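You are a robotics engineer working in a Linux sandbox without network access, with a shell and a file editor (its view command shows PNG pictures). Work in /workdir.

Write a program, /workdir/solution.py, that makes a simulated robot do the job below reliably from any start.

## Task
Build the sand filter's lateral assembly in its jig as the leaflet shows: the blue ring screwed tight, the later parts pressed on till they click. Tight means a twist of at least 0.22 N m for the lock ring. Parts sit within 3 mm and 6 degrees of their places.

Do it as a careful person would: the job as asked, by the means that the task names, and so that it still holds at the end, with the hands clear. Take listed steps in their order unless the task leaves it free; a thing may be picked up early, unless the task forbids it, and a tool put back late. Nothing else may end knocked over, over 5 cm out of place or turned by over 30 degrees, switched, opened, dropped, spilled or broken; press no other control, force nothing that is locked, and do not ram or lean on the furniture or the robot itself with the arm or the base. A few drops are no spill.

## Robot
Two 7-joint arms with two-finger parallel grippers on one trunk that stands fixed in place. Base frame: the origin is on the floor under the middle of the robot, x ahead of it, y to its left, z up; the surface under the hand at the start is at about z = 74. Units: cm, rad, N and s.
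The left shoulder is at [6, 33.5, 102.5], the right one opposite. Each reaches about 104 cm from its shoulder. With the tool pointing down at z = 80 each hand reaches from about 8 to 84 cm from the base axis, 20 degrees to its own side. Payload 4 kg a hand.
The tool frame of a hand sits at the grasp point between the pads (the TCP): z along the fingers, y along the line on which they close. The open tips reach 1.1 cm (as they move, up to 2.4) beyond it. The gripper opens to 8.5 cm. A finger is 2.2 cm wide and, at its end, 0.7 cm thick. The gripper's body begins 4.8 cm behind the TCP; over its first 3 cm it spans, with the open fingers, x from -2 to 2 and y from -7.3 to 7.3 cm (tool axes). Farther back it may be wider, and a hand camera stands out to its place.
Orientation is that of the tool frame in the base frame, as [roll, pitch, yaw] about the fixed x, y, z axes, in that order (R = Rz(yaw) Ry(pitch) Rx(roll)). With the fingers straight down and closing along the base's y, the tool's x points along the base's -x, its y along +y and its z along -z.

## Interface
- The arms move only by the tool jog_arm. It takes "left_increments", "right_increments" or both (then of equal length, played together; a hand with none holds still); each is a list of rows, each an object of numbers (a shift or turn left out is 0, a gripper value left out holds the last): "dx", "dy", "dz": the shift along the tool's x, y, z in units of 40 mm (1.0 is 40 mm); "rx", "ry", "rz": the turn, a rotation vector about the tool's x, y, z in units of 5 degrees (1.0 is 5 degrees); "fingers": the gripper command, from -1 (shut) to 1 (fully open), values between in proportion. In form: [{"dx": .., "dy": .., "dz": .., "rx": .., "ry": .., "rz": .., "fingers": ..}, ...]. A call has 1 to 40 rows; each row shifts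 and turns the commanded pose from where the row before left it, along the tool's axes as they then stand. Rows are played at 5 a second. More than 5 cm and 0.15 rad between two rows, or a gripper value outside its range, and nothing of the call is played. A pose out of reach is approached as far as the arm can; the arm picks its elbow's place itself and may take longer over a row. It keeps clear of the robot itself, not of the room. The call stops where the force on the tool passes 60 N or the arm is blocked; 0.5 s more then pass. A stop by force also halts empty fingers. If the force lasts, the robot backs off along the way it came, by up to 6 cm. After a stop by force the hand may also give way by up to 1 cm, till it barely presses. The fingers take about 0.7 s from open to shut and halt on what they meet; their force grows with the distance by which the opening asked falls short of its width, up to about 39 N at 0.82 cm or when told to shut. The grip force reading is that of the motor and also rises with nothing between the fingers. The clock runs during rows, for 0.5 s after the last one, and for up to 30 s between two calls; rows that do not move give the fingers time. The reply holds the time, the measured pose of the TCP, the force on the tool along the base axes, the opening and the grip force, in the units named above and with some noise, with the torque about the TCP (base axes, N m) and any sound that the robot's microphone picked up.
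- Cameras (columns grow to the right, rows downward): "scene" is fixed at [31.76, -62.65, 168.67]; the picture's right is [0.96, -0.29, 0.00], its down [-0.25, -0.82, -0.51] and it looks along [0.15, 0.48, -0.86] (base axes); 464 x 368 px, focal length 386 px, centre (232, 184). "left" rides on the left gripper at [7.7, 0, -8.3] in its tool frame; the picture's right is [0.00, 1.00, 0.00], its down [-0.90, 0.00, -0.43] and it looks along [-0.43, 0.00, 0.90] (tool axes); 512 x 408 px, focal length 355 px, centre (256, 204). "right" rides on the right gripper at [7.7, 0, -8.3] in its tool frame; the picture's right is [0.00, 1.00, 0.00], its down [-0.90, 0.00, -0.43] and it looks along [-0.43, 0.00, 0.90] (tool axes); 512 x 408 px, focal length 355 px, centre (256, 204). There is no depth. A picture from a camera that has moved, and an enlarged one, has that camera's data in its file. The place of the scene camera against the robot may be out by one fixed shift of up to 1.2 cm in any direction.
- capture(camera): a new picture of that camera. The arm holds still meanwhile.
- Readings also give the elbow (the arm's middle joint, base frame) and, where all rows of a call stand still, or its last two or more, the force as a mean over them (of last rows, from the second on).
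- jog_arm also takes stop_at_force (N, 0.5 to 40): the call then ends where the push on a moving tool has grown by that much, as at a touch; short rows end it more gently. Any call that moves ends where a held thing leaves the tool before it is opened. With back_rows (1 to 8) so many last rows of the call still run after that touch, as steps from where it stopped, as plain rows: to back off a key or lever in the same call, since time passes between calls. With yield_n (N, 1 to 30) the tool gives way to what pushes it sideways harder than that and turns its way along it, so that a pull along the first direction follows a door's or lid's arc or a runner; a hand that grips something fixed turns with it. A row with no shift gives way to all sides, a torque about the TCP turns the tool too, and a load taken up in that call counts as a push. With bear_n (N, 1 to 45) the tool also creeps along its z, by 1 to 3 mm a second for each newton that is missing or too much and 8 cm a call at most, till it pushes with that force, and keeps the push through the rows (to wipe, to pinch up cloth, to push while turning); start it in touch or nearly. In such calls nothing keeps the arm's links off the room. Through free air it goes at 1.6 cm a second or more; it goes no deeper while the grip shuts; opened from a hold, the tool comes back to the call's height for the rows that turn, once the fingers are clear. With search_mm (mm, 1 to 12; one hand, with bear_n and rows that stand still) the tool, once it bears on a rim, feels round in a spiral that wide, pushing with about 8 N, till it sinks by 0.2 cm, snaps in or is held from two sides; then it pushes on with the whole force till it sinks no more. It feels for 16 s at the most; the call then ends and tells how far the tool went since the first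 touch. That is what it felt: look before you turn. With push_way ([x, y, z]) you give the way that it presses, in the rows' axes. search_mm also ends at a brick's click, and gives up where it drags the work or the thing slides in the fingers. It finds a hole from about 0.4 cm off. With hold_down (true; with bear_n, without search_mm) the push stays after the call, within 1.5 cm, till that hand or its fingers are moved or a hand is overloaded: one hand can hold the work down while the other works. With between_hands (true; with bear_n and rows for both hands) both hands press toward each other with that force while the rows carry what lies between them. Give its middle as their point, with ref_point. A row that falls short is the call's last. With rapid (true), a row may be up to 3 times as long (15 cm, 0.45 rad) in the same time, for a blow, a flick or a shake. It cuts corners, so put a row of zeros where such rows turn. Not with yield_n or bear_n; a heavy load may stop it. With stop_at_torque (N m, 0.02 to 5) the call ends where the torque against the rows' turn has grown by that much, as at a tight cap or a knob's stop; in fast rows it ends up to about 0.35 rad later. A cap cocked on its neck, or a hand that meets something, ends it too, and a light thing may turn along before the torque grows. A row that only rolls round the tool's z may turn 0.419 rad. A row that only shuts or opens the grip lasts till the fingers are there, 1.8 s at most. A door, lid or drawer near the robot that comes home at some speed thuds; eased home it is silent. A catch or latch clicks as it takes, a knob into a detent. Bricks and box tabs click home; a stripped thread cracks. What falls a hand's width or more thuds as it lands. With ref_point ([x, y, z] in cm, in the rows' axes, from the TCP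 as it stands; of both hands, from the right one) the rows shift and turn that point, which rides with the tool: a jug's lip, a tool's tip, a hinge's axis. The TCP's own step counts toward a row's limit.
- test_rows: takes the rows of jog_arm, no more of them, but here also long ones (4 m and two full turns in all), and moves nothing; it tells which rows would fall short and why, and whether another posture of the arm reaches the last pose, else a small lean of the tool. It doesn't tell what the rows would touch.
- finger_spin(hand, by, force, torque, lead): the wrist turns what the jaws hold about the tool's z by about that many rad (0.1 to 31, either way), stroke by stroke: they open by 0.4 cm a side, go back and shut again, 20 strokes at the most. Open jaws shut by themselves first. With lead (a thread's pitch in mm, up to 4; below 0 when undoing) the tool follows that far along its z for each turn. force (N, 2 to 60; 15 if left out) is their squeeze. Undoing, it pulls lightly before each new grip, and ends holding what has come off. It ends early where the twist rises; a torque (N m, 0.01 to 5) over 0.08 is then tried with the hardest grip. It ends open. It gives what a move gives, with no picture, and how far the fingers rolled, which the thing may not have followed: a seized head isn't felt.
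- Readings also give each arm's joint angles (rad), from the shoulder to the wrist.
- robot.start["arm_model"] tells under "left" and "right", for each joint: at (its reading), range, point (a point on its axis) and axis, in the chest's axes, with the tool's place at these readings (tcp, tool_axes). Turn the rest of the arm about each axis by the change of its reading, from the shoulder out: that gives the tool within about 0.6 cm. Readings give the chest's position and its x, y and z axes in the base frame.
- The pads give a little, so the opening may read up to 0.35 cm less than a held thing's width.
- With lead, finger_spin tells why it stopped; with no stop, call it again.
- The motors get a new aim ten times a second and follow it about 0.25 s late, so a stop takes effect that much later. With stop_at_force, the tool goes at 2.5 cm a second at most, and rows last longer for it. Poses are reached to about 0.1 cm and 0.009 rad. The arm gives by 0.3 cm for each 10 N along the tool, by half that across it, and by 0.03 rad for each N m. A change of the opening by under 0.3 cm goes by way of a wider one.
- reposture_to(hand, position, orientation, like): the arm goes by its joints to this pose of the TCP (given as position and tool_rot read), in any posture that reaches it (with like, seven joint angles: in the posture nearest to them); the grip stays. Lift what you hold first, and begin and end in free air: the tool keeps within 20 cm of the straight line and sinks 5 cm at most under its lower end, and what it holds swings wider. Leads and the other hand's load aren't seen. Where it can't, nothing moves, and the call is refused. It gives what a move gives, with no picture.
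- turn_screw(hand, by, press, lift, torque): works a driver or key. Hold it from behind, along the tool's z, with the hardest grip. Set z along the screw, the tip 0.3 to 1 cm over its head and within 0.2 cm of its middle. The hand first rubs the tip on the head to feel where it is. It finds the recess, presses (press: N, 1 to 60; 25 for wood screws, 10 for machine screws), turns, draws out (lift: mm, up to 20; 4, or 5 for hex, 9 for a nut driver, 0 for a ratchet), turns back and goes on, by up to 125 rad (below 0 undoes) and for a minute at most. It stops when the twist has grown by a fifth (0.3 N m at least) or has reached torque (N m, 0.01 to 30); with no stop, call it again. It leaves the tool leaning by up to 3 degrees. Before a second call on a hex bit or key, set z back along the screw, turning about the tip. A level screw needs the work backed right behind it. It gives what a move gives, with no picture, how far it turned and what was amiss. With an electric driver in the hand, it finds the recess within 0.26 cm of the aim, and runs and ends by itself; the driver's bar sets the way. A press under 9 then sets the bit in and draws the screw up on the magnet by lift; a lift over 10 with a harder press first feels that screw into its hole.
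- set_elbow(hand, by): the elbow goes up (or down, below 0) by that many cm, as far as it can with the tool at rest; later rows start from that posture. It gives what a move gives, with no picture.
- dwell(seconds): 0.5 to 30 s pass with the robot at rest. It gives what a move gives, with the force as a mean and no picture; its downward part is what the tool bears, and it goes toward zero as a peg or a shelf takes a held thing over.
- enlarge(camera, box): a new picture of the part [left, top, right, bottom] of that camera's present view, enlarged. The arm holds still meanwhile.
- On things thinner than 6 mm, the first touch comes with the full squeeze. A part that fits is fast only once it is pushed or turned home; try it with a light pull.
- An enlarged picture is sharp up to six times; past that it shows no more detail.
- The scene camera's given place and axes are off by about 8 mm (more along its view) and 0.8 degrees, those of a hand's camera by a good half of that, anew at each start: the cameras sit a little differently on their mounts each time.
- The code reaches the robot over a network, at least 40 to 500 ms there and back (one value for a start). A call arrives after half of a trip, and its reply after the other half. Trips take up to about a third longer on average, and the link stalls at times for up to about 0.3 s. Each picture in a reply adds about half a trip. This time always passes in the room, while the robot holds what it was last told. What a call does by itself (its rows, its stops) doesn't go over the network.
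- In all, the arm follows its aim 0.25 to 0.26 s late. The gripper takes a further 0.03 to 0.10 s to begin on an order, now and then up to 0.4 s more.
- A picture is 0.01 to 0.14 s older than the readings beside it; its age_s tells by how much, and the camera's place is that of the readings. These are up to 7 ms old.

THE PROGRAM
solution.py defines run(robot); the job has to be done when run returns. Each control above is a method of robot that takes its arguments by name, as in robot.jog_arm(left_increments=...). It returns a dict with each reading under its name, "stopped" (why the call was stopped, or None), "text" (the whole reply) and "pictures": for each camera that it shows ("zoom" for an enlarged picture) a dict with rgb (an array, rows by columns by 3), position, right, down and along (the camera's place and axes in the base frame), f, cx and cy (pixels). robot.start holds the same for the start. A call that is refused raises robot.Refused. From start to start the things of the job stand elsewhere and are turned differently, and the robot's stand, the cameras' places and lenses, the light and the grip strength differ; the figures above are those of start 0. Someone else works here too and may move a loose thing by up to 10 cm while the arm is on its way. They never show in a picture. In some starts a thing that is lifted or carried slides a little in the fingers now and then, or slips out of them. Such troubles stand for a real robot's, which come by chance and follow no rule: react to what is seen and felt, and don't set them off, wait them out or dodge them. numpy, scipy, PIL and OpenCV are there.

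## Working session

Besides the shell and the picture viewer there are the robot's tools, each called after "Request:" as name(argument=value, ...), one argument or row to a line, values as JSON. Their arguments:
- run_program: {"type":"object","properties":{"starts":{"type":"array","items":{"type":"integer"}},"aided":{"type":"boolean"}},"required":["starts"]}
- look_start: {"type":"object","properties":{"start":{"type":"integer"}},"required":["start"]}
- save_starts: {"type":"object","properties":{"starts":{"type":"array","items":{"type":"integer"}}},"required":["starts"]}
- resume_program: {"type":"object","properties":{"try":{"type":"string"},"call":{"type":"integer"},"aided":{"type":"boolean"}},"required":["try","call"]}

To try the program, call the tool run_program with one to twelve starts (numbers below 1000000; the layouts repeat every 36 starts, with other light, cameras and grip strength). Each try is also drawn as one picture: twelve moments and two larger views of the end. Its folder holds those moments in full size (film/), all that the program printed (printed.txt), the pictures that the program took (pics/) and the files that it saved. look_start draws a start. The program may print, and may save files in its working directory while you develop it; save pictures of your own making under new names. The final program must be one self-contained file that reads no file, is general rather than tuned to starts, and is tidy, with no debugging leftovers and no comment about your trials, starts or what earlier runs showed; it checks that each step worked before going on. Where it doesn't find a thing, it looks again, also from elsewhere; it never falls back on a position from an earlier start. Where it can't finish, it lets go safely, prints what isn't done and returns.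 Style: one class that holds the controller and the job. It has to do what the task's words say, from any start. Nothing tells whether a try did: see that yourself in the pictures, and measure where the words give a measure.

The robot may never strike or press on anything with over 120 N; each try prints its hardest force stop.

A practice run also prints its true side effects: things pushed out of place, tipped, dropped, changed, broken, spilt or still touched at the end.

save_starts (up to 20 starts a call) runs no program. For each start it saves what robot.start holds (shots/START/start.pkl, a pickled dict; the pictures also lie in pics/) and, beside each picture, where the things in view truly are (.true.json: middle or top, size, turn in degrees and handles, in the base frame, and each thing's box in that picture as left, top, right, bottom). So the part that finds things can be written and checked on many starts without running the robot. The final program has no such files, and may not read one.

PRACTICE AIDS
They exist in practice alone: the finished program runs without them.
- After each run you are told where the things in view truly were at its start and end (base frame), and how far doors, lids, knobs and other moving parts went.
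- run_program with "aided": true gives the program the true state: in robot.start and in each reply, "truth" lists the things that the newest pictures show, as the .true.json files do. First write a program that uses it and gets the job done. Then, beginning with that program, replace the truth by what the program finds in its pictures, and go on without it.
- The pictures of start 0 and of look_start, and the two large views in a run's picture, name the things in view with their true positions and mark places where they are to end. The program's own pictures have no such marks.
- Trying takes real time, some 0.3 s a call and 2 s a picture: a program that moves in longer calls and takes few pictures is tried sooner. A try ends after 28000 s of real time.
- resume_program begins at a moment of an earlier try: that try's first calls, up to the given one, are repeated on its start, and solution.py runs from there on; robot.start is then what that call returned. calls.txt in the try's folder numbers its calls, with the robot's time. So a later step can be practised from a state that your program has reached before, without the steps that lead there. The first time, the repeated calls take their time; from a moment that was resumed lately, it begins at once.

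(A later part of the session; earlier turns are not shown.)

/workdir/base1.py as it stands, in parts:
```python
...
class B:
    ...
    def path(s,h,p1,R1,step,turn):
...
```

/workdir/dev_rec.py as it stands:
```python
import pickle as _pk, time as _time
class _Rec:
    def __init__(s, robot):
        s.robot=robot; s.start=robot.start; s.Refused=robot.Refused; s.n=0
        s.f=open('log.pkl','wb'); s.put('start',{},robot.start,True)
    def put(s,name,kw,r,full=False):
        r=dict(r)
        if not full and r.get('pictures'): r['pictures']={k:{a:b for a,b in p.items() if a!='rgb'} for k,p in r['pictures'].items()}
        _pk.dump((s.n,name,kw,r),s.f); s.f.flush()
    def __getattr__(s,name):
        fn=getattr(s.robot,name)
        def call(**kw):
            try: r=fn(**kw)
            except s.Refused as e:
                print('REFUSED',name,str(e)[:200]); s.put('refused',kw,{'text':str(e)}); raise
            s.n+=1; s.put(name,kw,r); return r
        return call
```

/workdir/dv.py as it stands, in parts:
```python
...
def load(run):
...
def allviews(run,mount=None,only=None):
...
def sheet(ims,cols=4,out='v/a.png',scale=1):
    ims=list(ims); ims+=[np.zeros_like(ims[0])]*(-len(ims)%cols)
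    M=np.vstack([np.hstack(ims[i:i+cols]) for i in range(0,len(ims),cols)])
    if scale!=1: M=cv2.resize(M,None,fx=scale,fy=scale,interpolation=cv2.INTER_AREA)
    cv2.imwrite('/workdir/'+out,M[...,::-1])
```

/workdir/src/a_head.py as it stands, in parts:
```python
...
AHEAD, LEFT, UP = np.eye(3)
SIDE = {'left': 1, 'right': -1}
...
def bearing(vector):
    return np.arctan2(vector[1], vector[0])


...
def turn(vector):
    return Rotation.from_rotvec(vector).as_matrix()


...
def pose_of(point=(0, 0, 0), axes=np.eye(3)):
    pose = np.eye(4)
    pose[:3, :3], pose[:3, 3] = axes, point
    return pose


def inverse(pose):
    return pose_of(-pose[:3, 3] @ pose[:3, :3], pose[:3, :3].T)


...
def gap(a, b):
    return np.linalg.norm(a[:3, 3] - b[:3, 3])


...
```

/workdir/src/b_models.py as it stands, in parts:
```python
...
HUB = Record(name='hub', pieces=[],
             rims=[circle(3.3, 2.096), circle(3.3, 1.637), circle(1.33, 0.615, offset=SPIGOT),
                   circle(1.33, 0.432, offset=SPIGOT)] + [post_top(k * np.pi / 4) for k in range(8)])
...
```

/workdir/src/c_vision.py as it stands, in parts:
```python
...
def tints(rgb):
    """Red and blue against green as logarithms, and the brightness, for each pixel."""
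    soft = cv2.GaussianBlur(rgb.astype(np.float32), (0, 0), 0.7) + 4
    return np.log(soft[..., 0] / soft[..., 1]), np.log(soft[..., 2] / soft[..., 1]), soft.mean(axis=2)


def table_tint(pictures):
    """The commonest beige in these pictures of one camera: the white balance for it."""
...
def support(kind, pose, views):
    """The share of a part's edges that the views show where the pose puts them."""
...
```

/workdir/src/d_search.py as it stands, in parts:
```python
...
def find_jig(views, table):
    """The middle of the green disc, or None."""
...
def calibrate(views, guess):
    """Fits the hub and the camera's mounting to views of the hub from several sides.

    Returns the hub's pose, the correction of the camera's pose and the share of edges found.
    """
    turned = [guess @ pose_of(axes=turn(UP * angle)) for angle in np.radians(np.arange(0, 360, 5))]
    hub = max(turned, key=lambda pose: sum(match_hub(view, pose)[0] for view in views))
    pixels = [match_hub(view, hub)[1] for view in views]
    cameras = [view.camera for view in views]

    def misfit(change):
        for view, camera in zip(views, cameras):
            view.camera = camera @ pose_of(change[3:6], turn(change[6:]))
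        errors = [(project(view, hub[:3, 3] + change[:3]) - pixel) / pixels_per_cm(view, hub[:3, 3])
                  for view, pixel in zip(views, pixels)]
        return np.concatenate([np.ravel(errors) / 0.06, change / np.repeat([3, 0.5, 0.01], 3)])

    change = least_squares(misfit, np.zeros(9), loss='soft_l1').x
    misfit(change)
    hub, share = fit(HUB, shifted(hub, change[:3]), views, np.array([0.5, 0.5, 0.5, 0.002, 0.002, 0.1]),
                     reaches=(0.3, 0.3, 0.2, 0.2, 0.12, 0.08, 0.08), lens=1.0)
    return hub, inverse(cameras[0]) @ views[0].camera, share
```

Request:
run_program(
  starts=[0,4,9,10,11,14,15,17],
  aided=true,
)

```text
start 0: the program ran to its end; ended at 98 s after 44 calls; force stops 0; side effects: none; picture: runs/016_start0/film.png
truly, at the start (base frame, cm): slotted lateral middle [36.8, 36.1, 75.2], turned 98.0 degrees; slotted lateral middle [30.4, -5.5, 75.2], turned -83.0 degrees; slotted lateral middle [34.9, 11.4, 75.2], turned 176.0 degrees; slotted lateral middle [49.7, 34.8, 75.2], turned -164.0 degrees; slotted lateral middle [36.3, -31.0, 76.1], turned -90.0 degrees; slotted lateral middle [36.3, -20.7, 75.2], turned 171.0 degrees; slotted lateral middle [69.0, -16.0, 75.2], turned -115.0 degrees; slotted lateral middle [38.8, -44.3, 75.2], turned -109.0 degrees; hub cover middle [64.3, 20.6, 74.9], turned -49.0 degrees; lock ring middle [68.2, -3.4, 74.8], turned -27.0 degrees; standpipe middle [50.5, -25.9, 84.4], turned 6.0 degrees; air bleed tube middle [63.8, -28.4, 82.0], turned -58.0 degrees; bleed screen middle [46.4, -42.2, 75.3], turned 30.0 degrees; diffuser cup middle [56.3, -44.2, 76.5], turned 174.0 degrees; sand shield middle [69.3, 40.1, 75.4], turned -133.0 degrees; filter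 hub middle [49.5, -5.5, 78.5], turned -90.0 degrees
truly, at the end (base frame, cm): slotted lateral middle [36.8, 36.1, 75.2], turned 98.0 degrees; slotted lateral middle [30.4, -5.5, 75.2], turned -83.0 degrees; slotted lateral middle [34.9, 11.4, 75.2], turned 176.0 degrees; slotted lateral middle [49.7, 34.8, 75.2], turned -164.0 degrees; slotted lateral middle [36.3, -31.0, 76.1], turned -90.0 degrees; slotted lateral middle [36.3, -20.7, 75.2], turned 171.0 degrees; slotted lateral middle [38.8, -44.3, 75.2], turned -109.0 degrees; hub cover middle [64.3, 20.6, 74.9], turned -49.0 degrees; lock ring middle [68.2, -3.4, 74.8], turned -27.0 degrees; standpipe middle [50.5, -25.9, 84.4], turned 6.0 degrees; bleed screen middle [46.4, -42.2, 75.3], turned 30.0 degrees; diffuser cup middle [56.3, -44.2, 76.5], turned 174.0 degrees; sand shield middle [69.3, 40.1, 75.4], turned -133.0 degrees; twin comparator block middle [45.5, 60.5, 78.0], turned -86.0 degrees; stirrer middle [54.5, 53.5, 79.2], turned -90.0 degrees; sample tube middle [45.5, 50.0, 77.8], turned -90.0 degrees
jig [50.  -6.  75.2] 34.5
right [49.568 -5.477 78.488] -179.99 [-0.532  0.076  0.268] [ 0.001 -0.007 -0.009] 0.82
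left [49.592 -5.519 78.453] 179.99 [-0.099 -0.073 -0.164] [0.004 0.005 0.005] 0.9
98.1 110.72927045822144

start 4: the program ran to its end; ended at 105 s after 44 calls; force stops 0; side effects: none; picture: runs/016_start4/film.png
truly, at the start (base frame, cm): slotted lateral middle [28.4, 32.0, 76.1], turned 55.0 degrees; slotted lateral middle [35.1, 26.9, 76.1], turned 96.0 degrees; slotted lateral middle [36.4, 18.5, 75.2], turned -4.0 degrees; slotted lateral middle [44.8, 25.2, 76.1], turned -79.0 degrees; slotted lateral middle [28.9, -15.0, 75.6], turned 92.0 degrees; slotted lateral middle [61.0, -14.4, 75.2], turned 13.0 degrees; slotted lateral middle [66.0, -31.7, 75.2], turned -74.0 degrees; slotted lateral middle [46.7, -24.2, 76.1], turned -85.0 degrees; hub cover middle [59.0, 26.3, 74.9], turned -48.0 degrees; lock ring middle [53.3, 40.6, 74.8], turned -34.0 degrees; standpipe middle [55.2, 2.2, 84.7], turned -32.0 degrees; air bleed tube middle [55.7, -23.9, 82.0], turned -85.0 degrees; bleed screen middle [46.1, -35.8, 75.3], turned -96.0 degrees; diffuser cup middle [35.9, -38.9, 76.5], turned -165.0 degrees; sand shield middle [42.6, 45.7, 75.4], turned 125.0 degrees; filter hub middle [44.5, -0.5, 78.5], turned -90.0 degrees
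truly, at the end (base frame, cm): slotted lateral middle [28.4, 32.0, 76.1], turned 55.0 degrees; slotted lateral middle [35.1, 26.9, 76.1], turned 96.0 degrees; slotted lateral middle [36.4, 18.5, 75.2], turned -4.0 degrees; slotted lateral middle [44.8, 25.2, 76.1], turned -79.0 degrees; slotted lateral middle [28.9, -15.0, 75.6], turned 92.0 degrees; slotted lateral middle [61.0, -14.4, 75.2], turned 13.0 degrees; slotted lateral middle [66.0, -31.7, 75.2], turned -74.0 degrees; slotted lateral middle [46.7, -24.2, 76.1], turned -85.0 degrees; hub cover middle [59.0, 26.3, 74.9], turned -48.0 degrees; lock ring middle [53.3, 40.6, 74.8], turned -34.0 degrees; standpipe middle [55.2, 2.2, 84.7], turned -32.0 degrees; air bleed tube middle [55.7, -23.9, 82.0], turned -85.0 degrees; bleed screen middle [46.1, -35.8, 75.3], turned -96.0 degrees; diffuser cup middle [35.9, -38.9, 76.5], turned -165.0 degrees; sand shield middle [42.6, 45.7, 75.4], turned 125.0 degrees; stirrer middle [49.5, 58.5, 79.2], turned -90.0 degrees
jig [45.   0.  75.2] 37.0
right [44.54  -0.524 78.497] -179.89 [-0.157  0.517  0.835] [-0.003  0.013 -0.007] 0.88
left [44.496 -0.483 78.456] -179.95 [0.316 0.126 0.622] [-0.007  0.006  0.001] 0.81
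104.7 112.4183783531189

start 9: the program ran to its end; ended at 104 s after 44 calls; force stops 0; side effects: none; picture: runs/016_start9/film.png
truly, at the start (base frame, cm): slotted lateral middle [35.8, 17.5, 75.2], turned 70.0 degrees; slotted lateral middle [40.1, 33.3, 76.1], turned 84.0 degrees; slotted lateral middle [44.8, 32.8, 76.1], turned 84.0 degrees; slotted lateral middle [56.7, 34.5, 75.7], turned 32.0 degrees; slotted lateral middle [36.3, -24.6, 76.1], turned 93.0 degrees; slotted lateral middle [64.7, -34.8, 75.2], turned 92.0 degrees; slotted lateral middle [38.3, -13.2, 75.2], turned -5.0 degrees; slotted lateral middle [61.3, -21.1, 75.2], turned -93.0 degrees; hub cover middle [62.3, 23.1, 74.9], turned -118.0 degrees; lock ring middle [71.4, 44.0, 74.8], turned -135.0 degrees; standpipe middle [68.4, 2.2, 83.5], turned -139.0 degrees; air bleed tube middle [72.5, -15.4, 82.0], turned -124.0 degrees; bleed screen middle [68.8, -32.7, 75.3], turned 8.0 degrees; diffuser cup middle [37.5, -35.0, 76.5], turned 95.0 degrees; sand shield middle [40.3, 48.5, 75.4], turned -114.0 degrees; filter hub middle [49.5, 4.5, 78.5], turned -90.0 degrees
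truly, at the end (base frame, cm): slotted lateral middle [35.8, 17.5, 75.2], turned 70.0 degrees; slotted lateral middle [40.1, 33.3, 76.1], turned 84.0 degrees; slotted lateral middle [44.8, 32.8, 76.1], turned 84.0 degrees; slotted lateral middle [56.7, 34.5, 75.7], turned 32.0 degrees; slotted lateral middle [36.3, -24.6, 76.1], turned 93.0 degrees; slotted lateral middle [64.7, -34.8, 75.2], turned 92.0 degrees; slotted lateral middle [38.3, -13.2, 75.2], turned -5.0 degrees; slotted lateral middle [61.3, -21.1, 75.2], turned -93.0 degrees; hub cover middle [62.3, 23.1, 74.9], turned -118.0 degrees; lock ring middle [71.4, 44.0, 74.8], turned -135.0 degrees; standpipe middle [68.4, 2.2, 83.5], turned -139.0 degrees; air bleed tube middle [72.5, -15.4, 82.0], turned -124.0 degrees; bleed screen middle [68.8, -32.7, 75.3], turned 8.0 degrees; diffuser cup middle [37.5, -35.0, 76.5], turned 95.0 degrees; sand shield middle [40.3, 48.5, 75.4], turned -114.0 degrees; sample tube middle [45.5, 60.0, 77.8], turned -90.0 degrees
jig [49.5  4.5 75.2] 37.2
right [49.529  4.486 78.516] -179.97 [ 0.081 -0.071 -0.033] [ 0.008 -0.002 -0.004] 0.9
left [49.495  4.511 78.47 ] -179.95 [ 0.019 -0.198 -0.225] [-0.006 -0.    -0.005] 0.89
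103.8 108.82517290115356

start 10: the program ran to its end; ended at 109 s after 44 calls; force stops 0; side effects: none; picture: runs/016_start10/film.png
truly, at the start (base frame, cm): slotted lateral middle [39.3, 19.4, 75.6], turned -125.0 degrees; slotted lateral middle [57.1, 53.1, 75.2], turned 156.0 degrees; slotted lateral middle [50.9, 30.0, 76.1], turned 90.0 degrees; slotted lateral middle [56.1, 43.4, 75.2], turned 171.0 degrees; slotted lateral middle [38.2, -4.8, 75.2], turned -80.0 degrees; slotted lateral middle [39.8, -35.5, 75.2], turned 69.0 degrees; slotted lateral middle [67.1, -14.6, 75.2], turned -3.0 degrees; slotted lateral middle [53.2, -41.8, 75.2], turned 140.0 degrees; hub cover middle [67.1, 24.0, 74.9], turned -85.0 degrees; lock ring middle [69.3, 42.8, 74.8], turned 170.0 degrees; standpipe middle [84.8, -37.9, 75.6], turned 44.0 degrees; air bleed tube middle [71.0, -22.1, 82.0], turned -92.0 degrees; bleed screen middle [51.0, -12.5, 75.3], turned -78.0 degrees; diffuser cup middle [62.7, -32.9, 76.5], turned 97.0 degrees; sand shield middle [41.3, 48.7, 75.4], turned 54.0 degrees; lateral board middle [48.5, 30.0, 74.6], turned -90.0 degrees
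truly, at the end (base frame, cm): slotted lateral middle [39.3, 19.4, 75.6], turned -125.0 degrees; slotted lateral middle [57.1, 53.1, 75.2], turned 156.0 degrees; slotted lateral middle [50.9, 30.0, 76.1], turned 90.0 degrees; slotted lateral middle [56.1, 43.4, 75.2], turned 171.0 degrees; slotted lateral middle [38.2, -4.8, 75.2], turned -80.0 degrees; slotted lateral middle [39.8, -35.5, 75.2], turned 69.0 degrees; slotted lateral middle [67.1, -14.6, 75.2], turned -3.0 degrees; slotted lateral middle [53.2, -41.8, 75.2], turned 140.0 degrees; hub cover middle [67.1, 24.0, 74.9], turned -85.0 degrees; lock ring middle [69.3, 42.8, 74.8], turned 170.0 degrees; standpipe middle [84.8, -37.9, 75.6], turned 44.0 degrees; air bleed tube middle [71.0, -22.1, 82.0], turned -92.0 degrees; bleed screen middle [51.0, -12.5, 75.3], turned -78.0 degrees; diffuser cup middle [62.7, -32.9, 76.5], turned 97.0 degrees; sand shield middle [41.3, 48.7, 75.4], turned 54.0 degrees; sample tube middle [50.5, 60.0, 77.8], turned -90.0 degrees
jig [54.5  4.  75.2] 38.2
right [54.549  4.503 78.451] 179.93 [-0.253  0.074 -0.411] [ 0.002 -0.006 -0.003] 0.91
left [54.589  4.507 78.439] -90.08 [ 0.252 -0.378  1.432] [ 0.005 -0.001  0.002] 0.79
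108.5 113.56783103942871

start 11: the program ran to its end; ended at 108 s after 44 calls; force stops 0; side effects: none; picture: runs/016_start11/film.png
truly, at the start (base frame, cm): slotted lateral middle [45.1, 26.3, 75.9], turned 102.0 degrees; slotted lateral middle [41.7, 10.3, 75.2], turned -79.0 degrees; slotted lateral middle [55.1, 18.0, 76.1], turned 88.0 degrees; slotted lateral middle [59.9, 17.9, 76.1], turned 88.0 degrees; slotted lateral middle [45.0, -21.9, 75.2], turned 167.0 degrees; slotted lateral middle [51.1, -31.0, 76.1], turned -90.0 degrees; slotted lateral middle [55.9, -31.0, 76.1], turned -90.0 degrees; slotted lateral middle [49.6, -44.1, 75.2], turned -90.0 degrees; hub cover middle [75.1, 16.1, 74.9], turned 86.0 degrees; lock ring middle [63.4, 31.4, 74.8], turned -69.0 degrees; standpipe middle [78.8, -25.6, 83.5], turned -49.0 degrees; air bleed tube middle [74.0, -23.0, 82.0], turned -110.0 degrees; diffuser cup middle [81.2, -43.1, 76.5], turned -115.0 degrees; sand shield middle [52.3, 43.6, 75.4], turned -99.0 degrees; lateral board middle [52.7, 18.1, 74.6], turned -92.0 degrees; lateral board middle [53.5, -31.0, 74.6], turned -90.0 degrees
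truly, at the end (base frame, cm): slotted lateral middle [45.1, 26.3, 75.9], turned 102.0 degrees; slotted lateral middle [41.7, 10.3, 75.2], turned -79.0 degrees; slotted lateral middle [55.1, 18.0, 76.1], turned 88.0 degrees; slotted lateral middle [59.9, 17.9, 76.1], turned 88.0 degrees; slotted lateral middle [45.0, -21.9, 75.2], turned 167.0 degrees; slotted lateral middle [51.1, -31.0, 76.1], turned -90.0 degrees; slotted lateral middle [55.9, -31.0, 76.1], turned -90.0 degrees; slotted lateral middle [49.6, -44.1, 75.2], turned -90.0 degrees; hub cover middle [75.1, 16.1, 74.9], turned 86.0 degrees; lock ring middle [63.4, 31.4, 74.8], turned -69.0 degrees; standpipe middle [78.8, -25.6, 83.5], turned -49.0 degrees; air bleed tube middle [74.0, -23.0, 82.0], turned -110.0 degrees; diffuser cup middle [81.2, -43.1, 76.5], turned -115.0 degrees; sand shield middle [52.3, 43.6, 75.4], turned -99.0 degrees; red stopper middle [47.5, 57.5, 75.1], turned -90.0 degrees; teal stopper middle [47.5, 51.0, 75.1], turned -90.0 degrees
jig [59.5 -6.  75.2] 39.2
right [59.572 -5.523 78.45 ] -179.93 [-0.017 -0.245 -0.256] [-0.001 -0.005  0.003] 0.88
left [59.562 -5.54  78.484] -179.94 [ 0.214 -0.119  0.357] [ 0.006 -0.003 -0.008] 0.9
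108.0 110.65484428405762

start 14: the program ran to its end; ended at 107 s after 44 calls; force stops 0; side effects: none; picture: runs/016_start14/film.png
truly, at the start (base frame, cm): slotted lateral middle [39.5, 7.8, 75.2], turned -153.0 degrees; slotted lateral middle [46.1, 20.0, 76.1], turned 90.0 degrees; slotted lateral middle [50.9, 20.0, 76.1], turned 90.0 degrees; slotted lateral middle [43.2, 33.6, 75.2], turned 76.0 degrees; slotted lateral middle [41.8, -17.8, 75.2], turned 143.0 degrees; slotted lateral middle [38.1, -50.0, 75.2], turned 160.0 degrees; slotted lateral middle [60.8, -22.0, 75.2], turned 8.0 degrees; slotted lateral middle [55.7, -30.9, 76.1], turned -90.0 degrees; hub cover middle [68.2, 22.9, 74.9], turned -41.0 degrees; lock ring middle [69.4, 42.9, 74.8], turned 128.0 degrees; standpipe middle [54.7, -46.7, 75.7], turned 0.0 degrees; air bleed tube middle [79.3, -22.7, 82.0], turned -72.0 degrees; bleed screen middle [74.9, -37.0, 75.3], turned -133.0 degrees; diffuser cup middle [62.7, -43.3, 76.5], turned 68.0 degrees; sand shield middle [59.3, 40.0, 75.4], turned 20.0 degrees; lateral board middle [48.5, 20.0, 74.6], turned -90.0 degrees
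truly, at the end (base frame, cm): slotted lateral middle [39.5, 7.8, 75.2], turned -153.0 degrees; slotted lateral middle [46.1, 20.0, 76.1], turned 90.0 degrees; slotted lateral middle [50.9, 20.0, 76.1], turned 90.0 degrees; slotted lateral middle [43.2, 33.6, 75.2], turned 76.0 degrees; slotted lateral middle [41.8, -17.8, 75.2], turned 143.0 degrees; slotted lateral middle [38.1, -50.0, 75.2], turned 160.0 degrees; slotted lateral middle [60.8, -22.0, 75.2], turned 8.0 degrees; slotted lateral middle [55.7, -30.9, 76.1], turned -90.0 degrees; hub cover middle [68.2, 22.9, 74.9], turned -41.0 degrees; lock ring middle [69.4, 42.9, 74.8], turned 128.0 degrees; standpipe middle [54.7, -46.7, 75.7], turned 0.0 degrees; air bleed tube middle [79.3, -22.7, 82.0], turned -72.0 degrees; diffuser cup middle [62.7, -43.3, 76.5], turned 68.0 degrees; sand shield middle [59.3, 40.0, 75.4], turned 20.0 degrees; twin comparator block middle [50.5, 60.5, 78.0], turned -86.0 degrees; sample tube middle [50.5, 50.0, 77.8], turned -90.0 degrees
jig [54.  -5.  75.2] 38.8
right [54.544 -5.553 78.479] 179.96 [ 0.345 -0.372  0.221] [-0.001  0.004  0.005] 0.82
left [54.55  -5.598 78.444] -179.94 [ 0.173 -0.121  0.96 ] [ 0.008  0.007 -0.008] 0.88
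107.0 106.59530806541443

start 15: the program ran to its end; ended at 114 s after 44 calls; force stops 0; side effects: none; picture: runs/016_start15/film.png
truly, at the start (base frame, cm): slotted lateral middle [37.9, 37.7, 76.0], turned 76.0 degrees; slotted lateral middle [40.6, 17.2, 75.2], turned 39.0 degrees; slotted lateral middle [49.8, 30.9, 76.1], turned -3.0 degrees; slotted lateral middle [61.5, 53.1, 75.2], turned -151.0 degrees; slotted lateral middle [37.2, -23.5, 75.2], turned -93.0 degrees; slotted lateral middle [49.2, -20.6, 76.1], turned -109.0 degrees; slotted lateral middle [37.9, -3.3, 75.2], turned 94.0 degrees; slotted lateral middle [58.2, -23.8, 76.1], turned -109.0 degrees; hub cover middle [70.8, 23.4, 74.9], turned 73.0 degrees; lock ring middle [81.1, 42.0, 74.8], turned 138.0 degrees; standpipe middle [75.7, -12.5, 75.8], turned 34.0 degrees; air bleed tube middle [71.4, -16.4, 82.0], turned -114.0 degrees; bleed screen middle [79.5, -28.6, 75.3], turned -150.0 degrees; diffuser cup middle [52.1, -36.3, 76.5], turned -27.0 degrees; sand shield middle [49.4, 43.9, 75.4], turned -179.0 degrees; lateral board middle [47.2, 30.7, 74.6], turned -89.0 degrees
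truly, at the end (base frame, cm): slotted lateral middle [37.9, 37.7, 76.0], turned 76.0 degrees; slotted lateral middle [40.6, 17.2, 75.2], turned 39.0 degrees; slotted lateral middle [49.8, 30.9, 76.1], turned -3.0 degrees; slotted lateral middle [61.5, 53.1, 75.2], turned -151.0 degrees; slotted lateral middle [37.2, -23.5, 75.2], turned -93.0 degrees; slotted lateral middle [49.2, -20.6, 76.1], turned -109.0 degrees; slotted lateral middle [37.9, -3.3, 75.2], turned 94.0 degrees; slotted lateral middle [58.2, -23.8, 76.1], turned -109.0 degrees; hub cover middle [70.8, 23.4, 74.9], turned 73.0 degrees; lock ring middle [81.1, 42.0, 74.8], turned 138.0 degrees; standpipe middle [75.7, -12.5, 75.8], turned 34.0 degrees; air bleed tube middle [71.4, -16.4, 82.0], turned -114.0 degrees; bleed screen middle [79.5, -28.6, 75.3], turned -150.0 degrees; diffuser cup middle [52.1, -36.3, 76.5], turned -27.0 degrees; sand shield middle [49.4, 43.9, 75.4], turned -179.0 degrees; sample tube middle [50.5, 60.0, 77.8], turned -90.0 degrees
jig [54.   4.5 75.2] 40.7
right [54.473  4.549 78.454] -179.96 [ 0.105 -0.297  0.125] [-0.006 -0.002 -0.002] 0.9
left [54.437  4.593 78.448] -180.0 [-0.435 -0.051  0.098] [ 0.007 -0.003 -0.002] 0.86
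113.4 117.25605082511902

start 17: the program ran to its end; ended at 109 s after 44 calls; force stops 0; side effects: none; picture: runs/016_start17/film.png
truly, at the start (base frame, cm): slotted lateral middle [36.9, 35.5, 76.1], turned 92.0 degrees; slotted lateral middle [41.6, 35.7, 76.1], turned 92.0 degrees; slotted lateral middle [31.1, 22.6, 75.2], turned 96.0 degrees; slotted lateral middle [51.2, 36.1, 76.1], turned 92.0 degrees; slotted lateral middle [30.3, -18.6, 75.2], turned 88.0 degrees; slotted lateral middle [41.5, -16.8, 76.1], turned -91.0 degrees; slotted lateral middle [65.0, -3.0, 75.2], turned 37.0 degrees; slotted lateral middle [56.5, -18.5, 75.2], turned 103.0 degrees; hub cover middle [64.6, 28.0, 74.9], turned 16.0 degrees; lock ring middle [69.4, 41.6, 74.8], turned 171.0 degrees; standpipe middle [69.2, 9.5, 83.5], turned 8.0 degrees; air bleed tube middle [62.5, -13.5, 82.0], turned -90.0 degrees; bleed screen middle [69.8, -16.7, 75.3], turned -81.0 degrees; diffuser cup middle [44.8, -28.4, 76.5], turned -177.0 degrees; sand shield middle [45.0, 50.0, 75.4], turned -92.0 degrees; lateral board middle [44.0, 35.8, 74.6], turned -88.0 degrees
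truly, at the end (base frame, cm): slotted lateral middle [36.9, 35.5, 76.1], turned 92.0 degrees; slotted lateral middle [41.6, 35.7, 76.1], turned 92.0 degrees; slotted lateral middle [31.1, 22.6, 75.2], turned 96.0 degrees; slotted lateral middle [51.2, 36.1, 76.1], turned 92.0 degrees; slotted lateral middle [30.3, -18.6, 75.2], turned 88.0 degrees; slotted lateral middle [41.5, -16.8, 76.1], turned -91.0 degrees; slotted lateral middle [65.0, -3.0, 75.2], turned 37.0 degrees; slotted lateral middle [56.5, -18.5, 75.2], turned 103.0 degrees; hub cover middle [64.6, 28.0, 74.9], turned 16.0 degrees; lock ring middle [69.4, 41.6, 74.8], turned 171.0 degrees; standpipe middle [69.2, 9.5, 83.5], turned 8.0 degrees; air bleed tube middle [62.5, -13.5, 82.0], turned -90.0 degrees; bleed screen middle [69.8, -16.7, 75.3], turned -81.0 degrees; diffuser cup middle [44.8, -28.4, 76.5], turned -177.0 degrees; sand shield middle [45.0, 50.0, 75.4], turned -92.0 degrees; sample tube middle [45.5, 65.0, 77.8], turned -90.0 degrees
jig [49.5  9.5 75.2] 38.7
right [49.522  9.523 78.49 ] -179.95 [ 0.129 -0.11  -0.171] [-0.003 -0.006 -0.007] 0.89
left [49.554  9.576 78.455] -179.98 [-0.248  0.176 -0.493] [0.004 0.001 0.002] 0.82
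108.5 111.28201246261597
```

```bash
cd /workdir && python3 - <<'E'
p='src/d_search.py'; s=open(p).read()
s=s.replace("""    return hub, inverse(cameras[0]) @ views[0].camera, share
""","""    turned = [hub @ pose_of(axes=turn(UP * k * np.pi / 4)) for k in range(8)]
    hub = max(turned, key=lambda pose: support(Record(pieces=[], rims=HUB.rims[2:4]), pose, views))
    return hub, inverse(cameras[0]) @ views[0].camera, share
""")
s=s.replace("np.arange(0, 360, 5))]","np.arange(0, 45, 5))]")
open(p,'w').write(s)
E
cat > mkcal.py <<'E'
from dv import *
out={}
for d in sorted(glob.glob('runs/01[56]_start*')):
    run=os.path.basename(d); V=allviews(run); jig=find_jig([v for v in V if not v.zoom],74.); o={'mount':{},'hub':{}}
    for h in SIDE:
        hub,m,s=calibrate([v for v in V if v.zoom and v.hand==h],pose_of(jig+UP*3.3)); o['mount'][h]=m; o['hub'][h]=hub
        print(run,h,hub[:3,3],round(np.degrees(bearing(hub[:3,0])),1),m[:3,3],round(s,2))
    T={}
    for n,name,kw,r in load(run)[1]:
        for x in r.get('truth') or []: T[(x['name'],tuple(x['centre']))]=x
    o['truth']=list(T.values()); out[run]=o
pickle.dump(out,open('cals.pkl','wb'))
E
python3 mkcal.py
cat > t5.py <<'E'
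from dv import *
PAL=dict(table=(120,110,80),green=(0,120,90),wood=(170,110,40),paper=(190,190,190),white=(255,255,255),grey=(120,130,200),blue=(0,0,255),red=(255,0,0),orange=(255,140,0),yellow=(255,255,0),black=(0,0,0))
def mk(v):
    im=np.full(v.rgb.shape,(255,0,255),np.uint8)
    for k,c in PAL.items(): im[v.masks[k]>0]=c
    return im
if __name__=='__main__':
    ims=[]
    for run,i in (('016_start0',2),('016_start4',6),('016_start9',3),('016_start10',7),('016_start11',2),('016_start14',6),('016_start15',0),('016_start17',5)):
        v=[v for v in allviews(run) if not v.zoom][i]; ims+=[v.rgb,mk(v)]
    sheet(ims,4,scale=.9)
E
python3 t5.py
```

```text
015_start16 left [64.476 -0.445 78.348] -180.0 [-0.325 -0.054 -0.719] 0.83
015_start16 right [64.52  -0.403 78.378] -180.0 [-0.009  0.254  0.727] 0.85
015_start2 left [59.651 -5.573 78.18 ] -179.9 [0.179 0.245 0.202] 0.81
015_start2 right [59.538 -5.499 78.462] -180.0 [-0.1    0.118 -0.084] 0.83
015_start8 left [49.4    9.595 78.511] 180.0 [-0.148 -0.256 -0.929] 0.8
015_start8 right [49.405  9.525 78.528] -180.0 [0.078 0.158 0.44 ] 0.85
016_start0 left [49.593 -5.52  78.453] 180.0 [-0.1   -0.079 -0.167] 0.82
016_start0 right [49.568 -5.479 78.489] -180.0 [-0.529  0.072  0.262] 0.76
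016_start10 left [54.59   4.507 78.436] 179.9 [ 0.251 -0.377  1.433] 0.81
016_start10 right [54.55   4.503 78.45 ] 179.9 [-0.252  0.069 -0.409] 0.82
016_start11 left [59.562 -5.539 78.488] -179.9 [ 0.211 -0.124  0.353] 0.82
016_start11 right [59.572 -5.523 78.452] -179.9 [-0.015 -0.246 -0.26 ] 0.8
016_start14 left [54.551 -5.599 78.445] -179.9 [ 0.172 -0.125  0.957] 0.81
016_start14 right [54.544 -5.554 78.486] 180.0 [ 0.342 -0.355  0.212] 0.74
016_start15 left [54.437  4.591 78.449] -180.0 [-0.433 -0.052  0.098] 0.78
016_start15 right [54.474  4.551 78.452] -180.0 [ 0.105 -0.302  0.13 ] 0.82
016_start17 left [49.556  9.578 78.454] -180.0 [-0.252  0.169 -0.496] 0.74
016_start17 right [49.523  9.522 78.494] -180.0 [ 0.131 -0.114 -0.174] 0.81
016_start4 left [44.494 -0.485 78.455] -180.0 [0.32  0.118 0.634] 0.74
016_start4 right [44.54  -0.524 78.499] -179.9 [-0.153  0.522  0.83 ] 0.8
016_start9 left [49.494  4.51  78.472] -180.0 [ 0.018 -0.202 -0.225] 0.81
016_start9 right [49.53   4.485 78.517] -180.0 [ 0.081 -0.074 -0.031] 0.81
```

View /workdir/v/a.png

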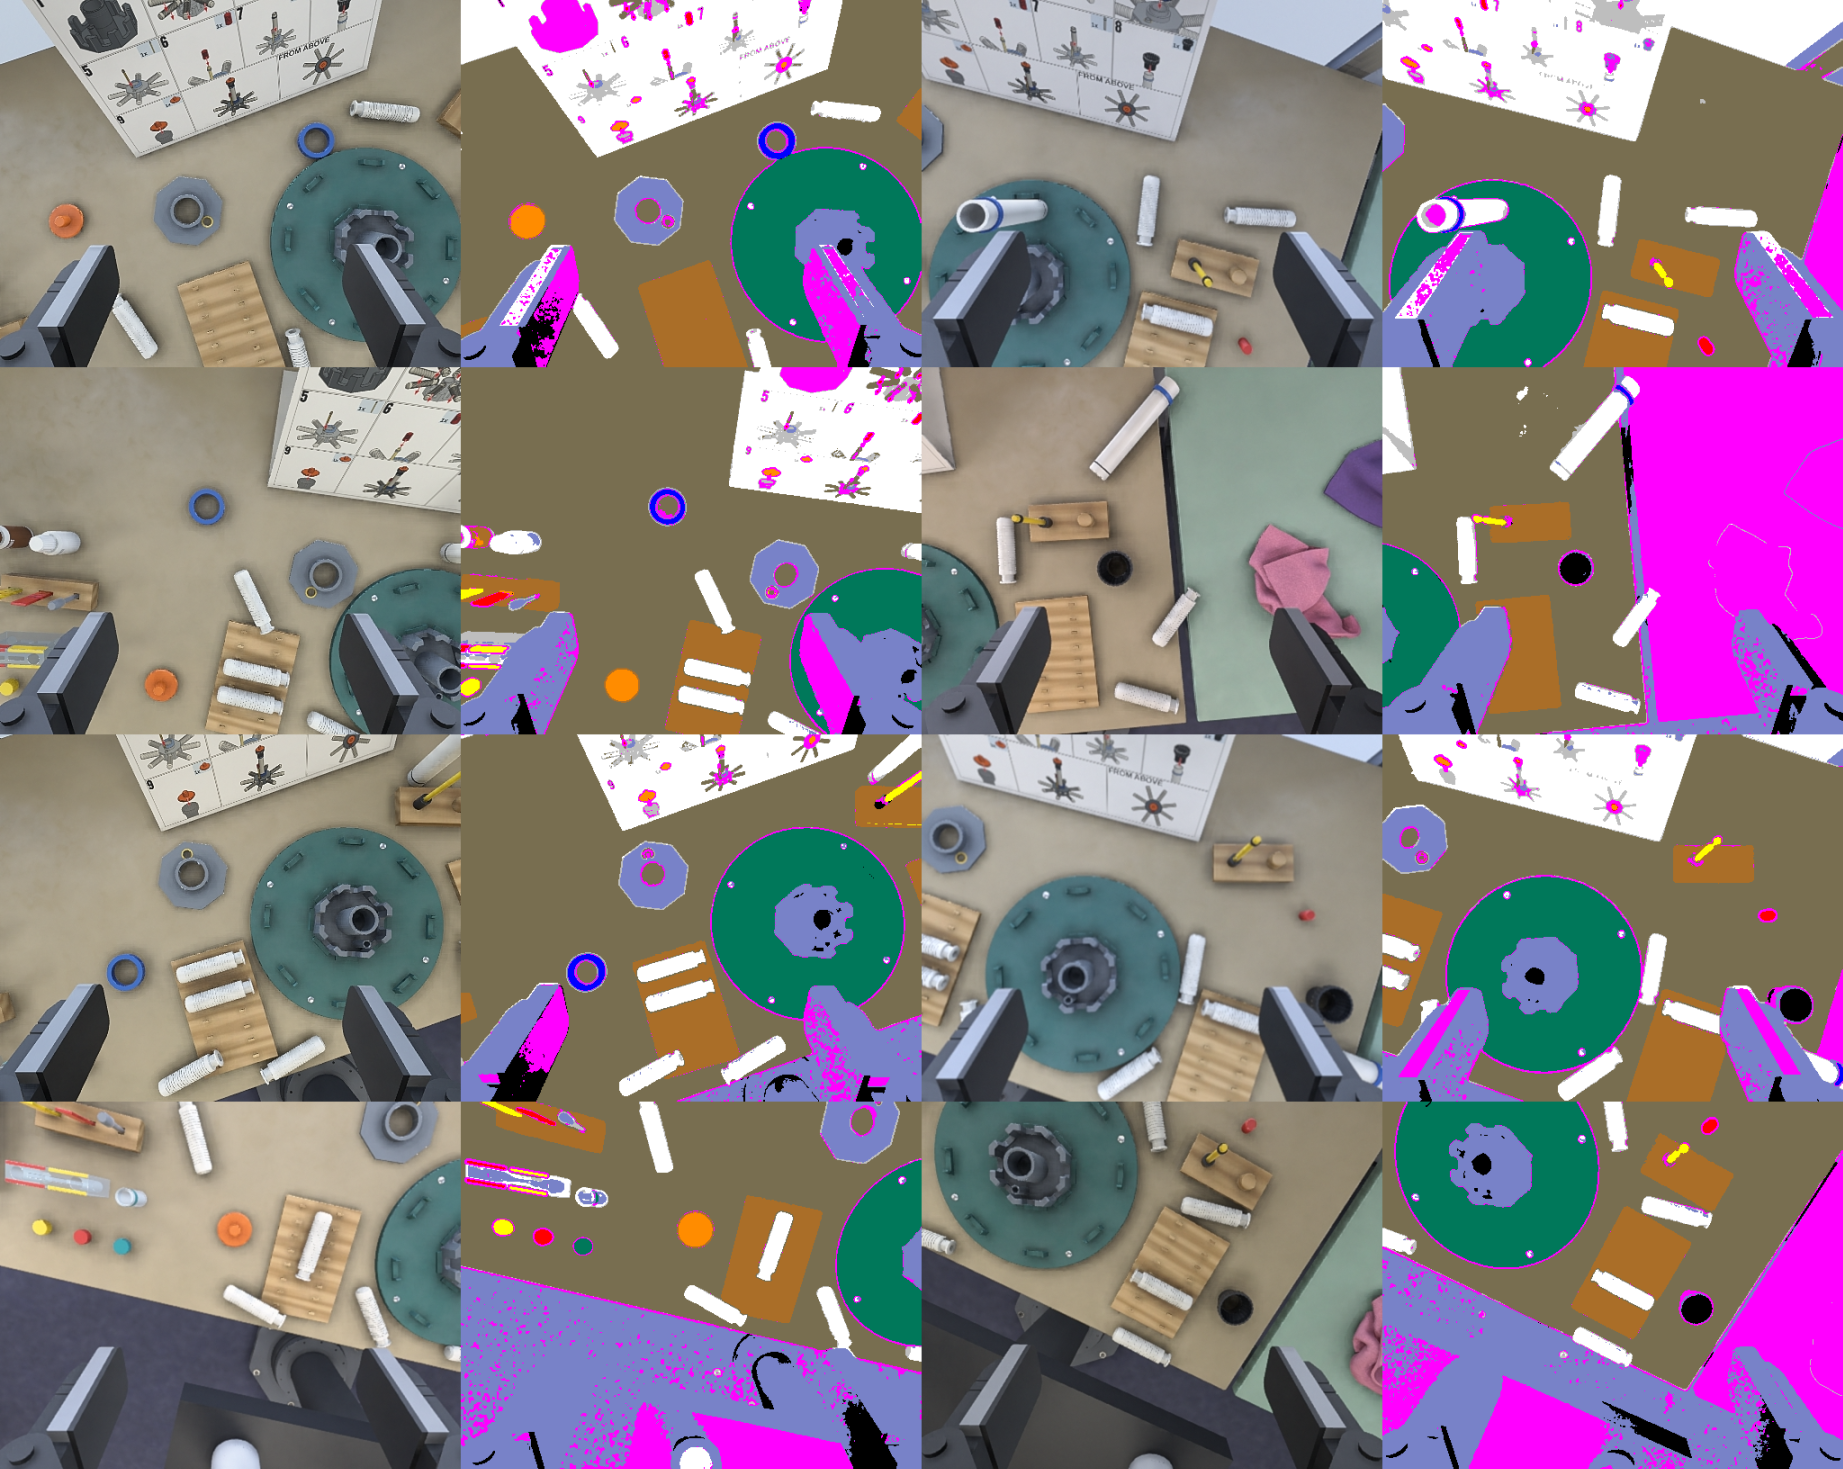

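```bash
cd /workdir
python3 - <<'E'
from dv import *
for run,i,pts in (('016_start10',7,[(330,60),(420,330),(300,330),(470,130),(400,250),(272,100),(150,400)]),('016_start15',0,[(100,300),(300,350),(440,30),(135,165)]),('016_start17',5,[(100,280),(480,300),(200,380),(100,100)]),('016_start0',2,[(20,20),(200,215)]),('016_start14',6,[(30,110),(500,330)])):
    v=[v for v in allviews(run) if not v.zoom][i]; d,L=load(run); t=table_tint([L[0][3]['pictures'][v.hand]['rgb']]); r,b,l=tints(v.rgb); m=np.median(l[v.masks['table']>0])
    print(run,t,[ (p,round(float(np.median(r[p[1]-3:p[1]+4,p[0]-3:p[0]+4])-t[0]),2),round(float(np.median(b[p[1]-3:p[1]+4,p[0]-3:p[0]+4])-t[1]),2),round(float(l[p[1],p[0]]/m),2)) for p in pts])
E
```

```text
016_start10 [ 0.107 -0.16 ] [((330, 60), -0.23, 0.09, 1.02), ((420, 330), -0.07, 0.21, 0.39), ((300, 330), -0.2, 0.13, 0.9), ((470, 130), 0.15, 0.68, 0.76), ((400, 250), 0.33, 0.36, 1.08), ((272, 100), -0.14, 0.27, 0.23), ((150, 400), 0.0, -0.01, 1.12)]
016_start15 [ 0.07  -0.134] [((100, 300), -0.12, 0.25, 1.11), ((300, 350), -0.14, 0.3, 0.35), ((440, 30), -0.02, 0.05, 0.62), ((135, 165), -0.92, 0.2, 0.81)]
016_start17 [ 0.074 -0.176] [((100, 280), -0.11, 0.24, 1.15), ((480, 300), 0.34, 0.3, 0.98), ((200, 380), -0.06, 0.15, 0.57), ((100, 100), -0.15, 0.26, 0.75)]
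016_start0 [ 0.041 -0.121] [((20, 20), -0.1, 0.19, 1.42), ((200, 215), -0.13, 0.23, 0.78)]
016_start14 [ 0.037 -0.095] [((30, 110), -0.01, 0.02, 0.6), ((500, 330), -0.24, 0.07, 0.6)]
```

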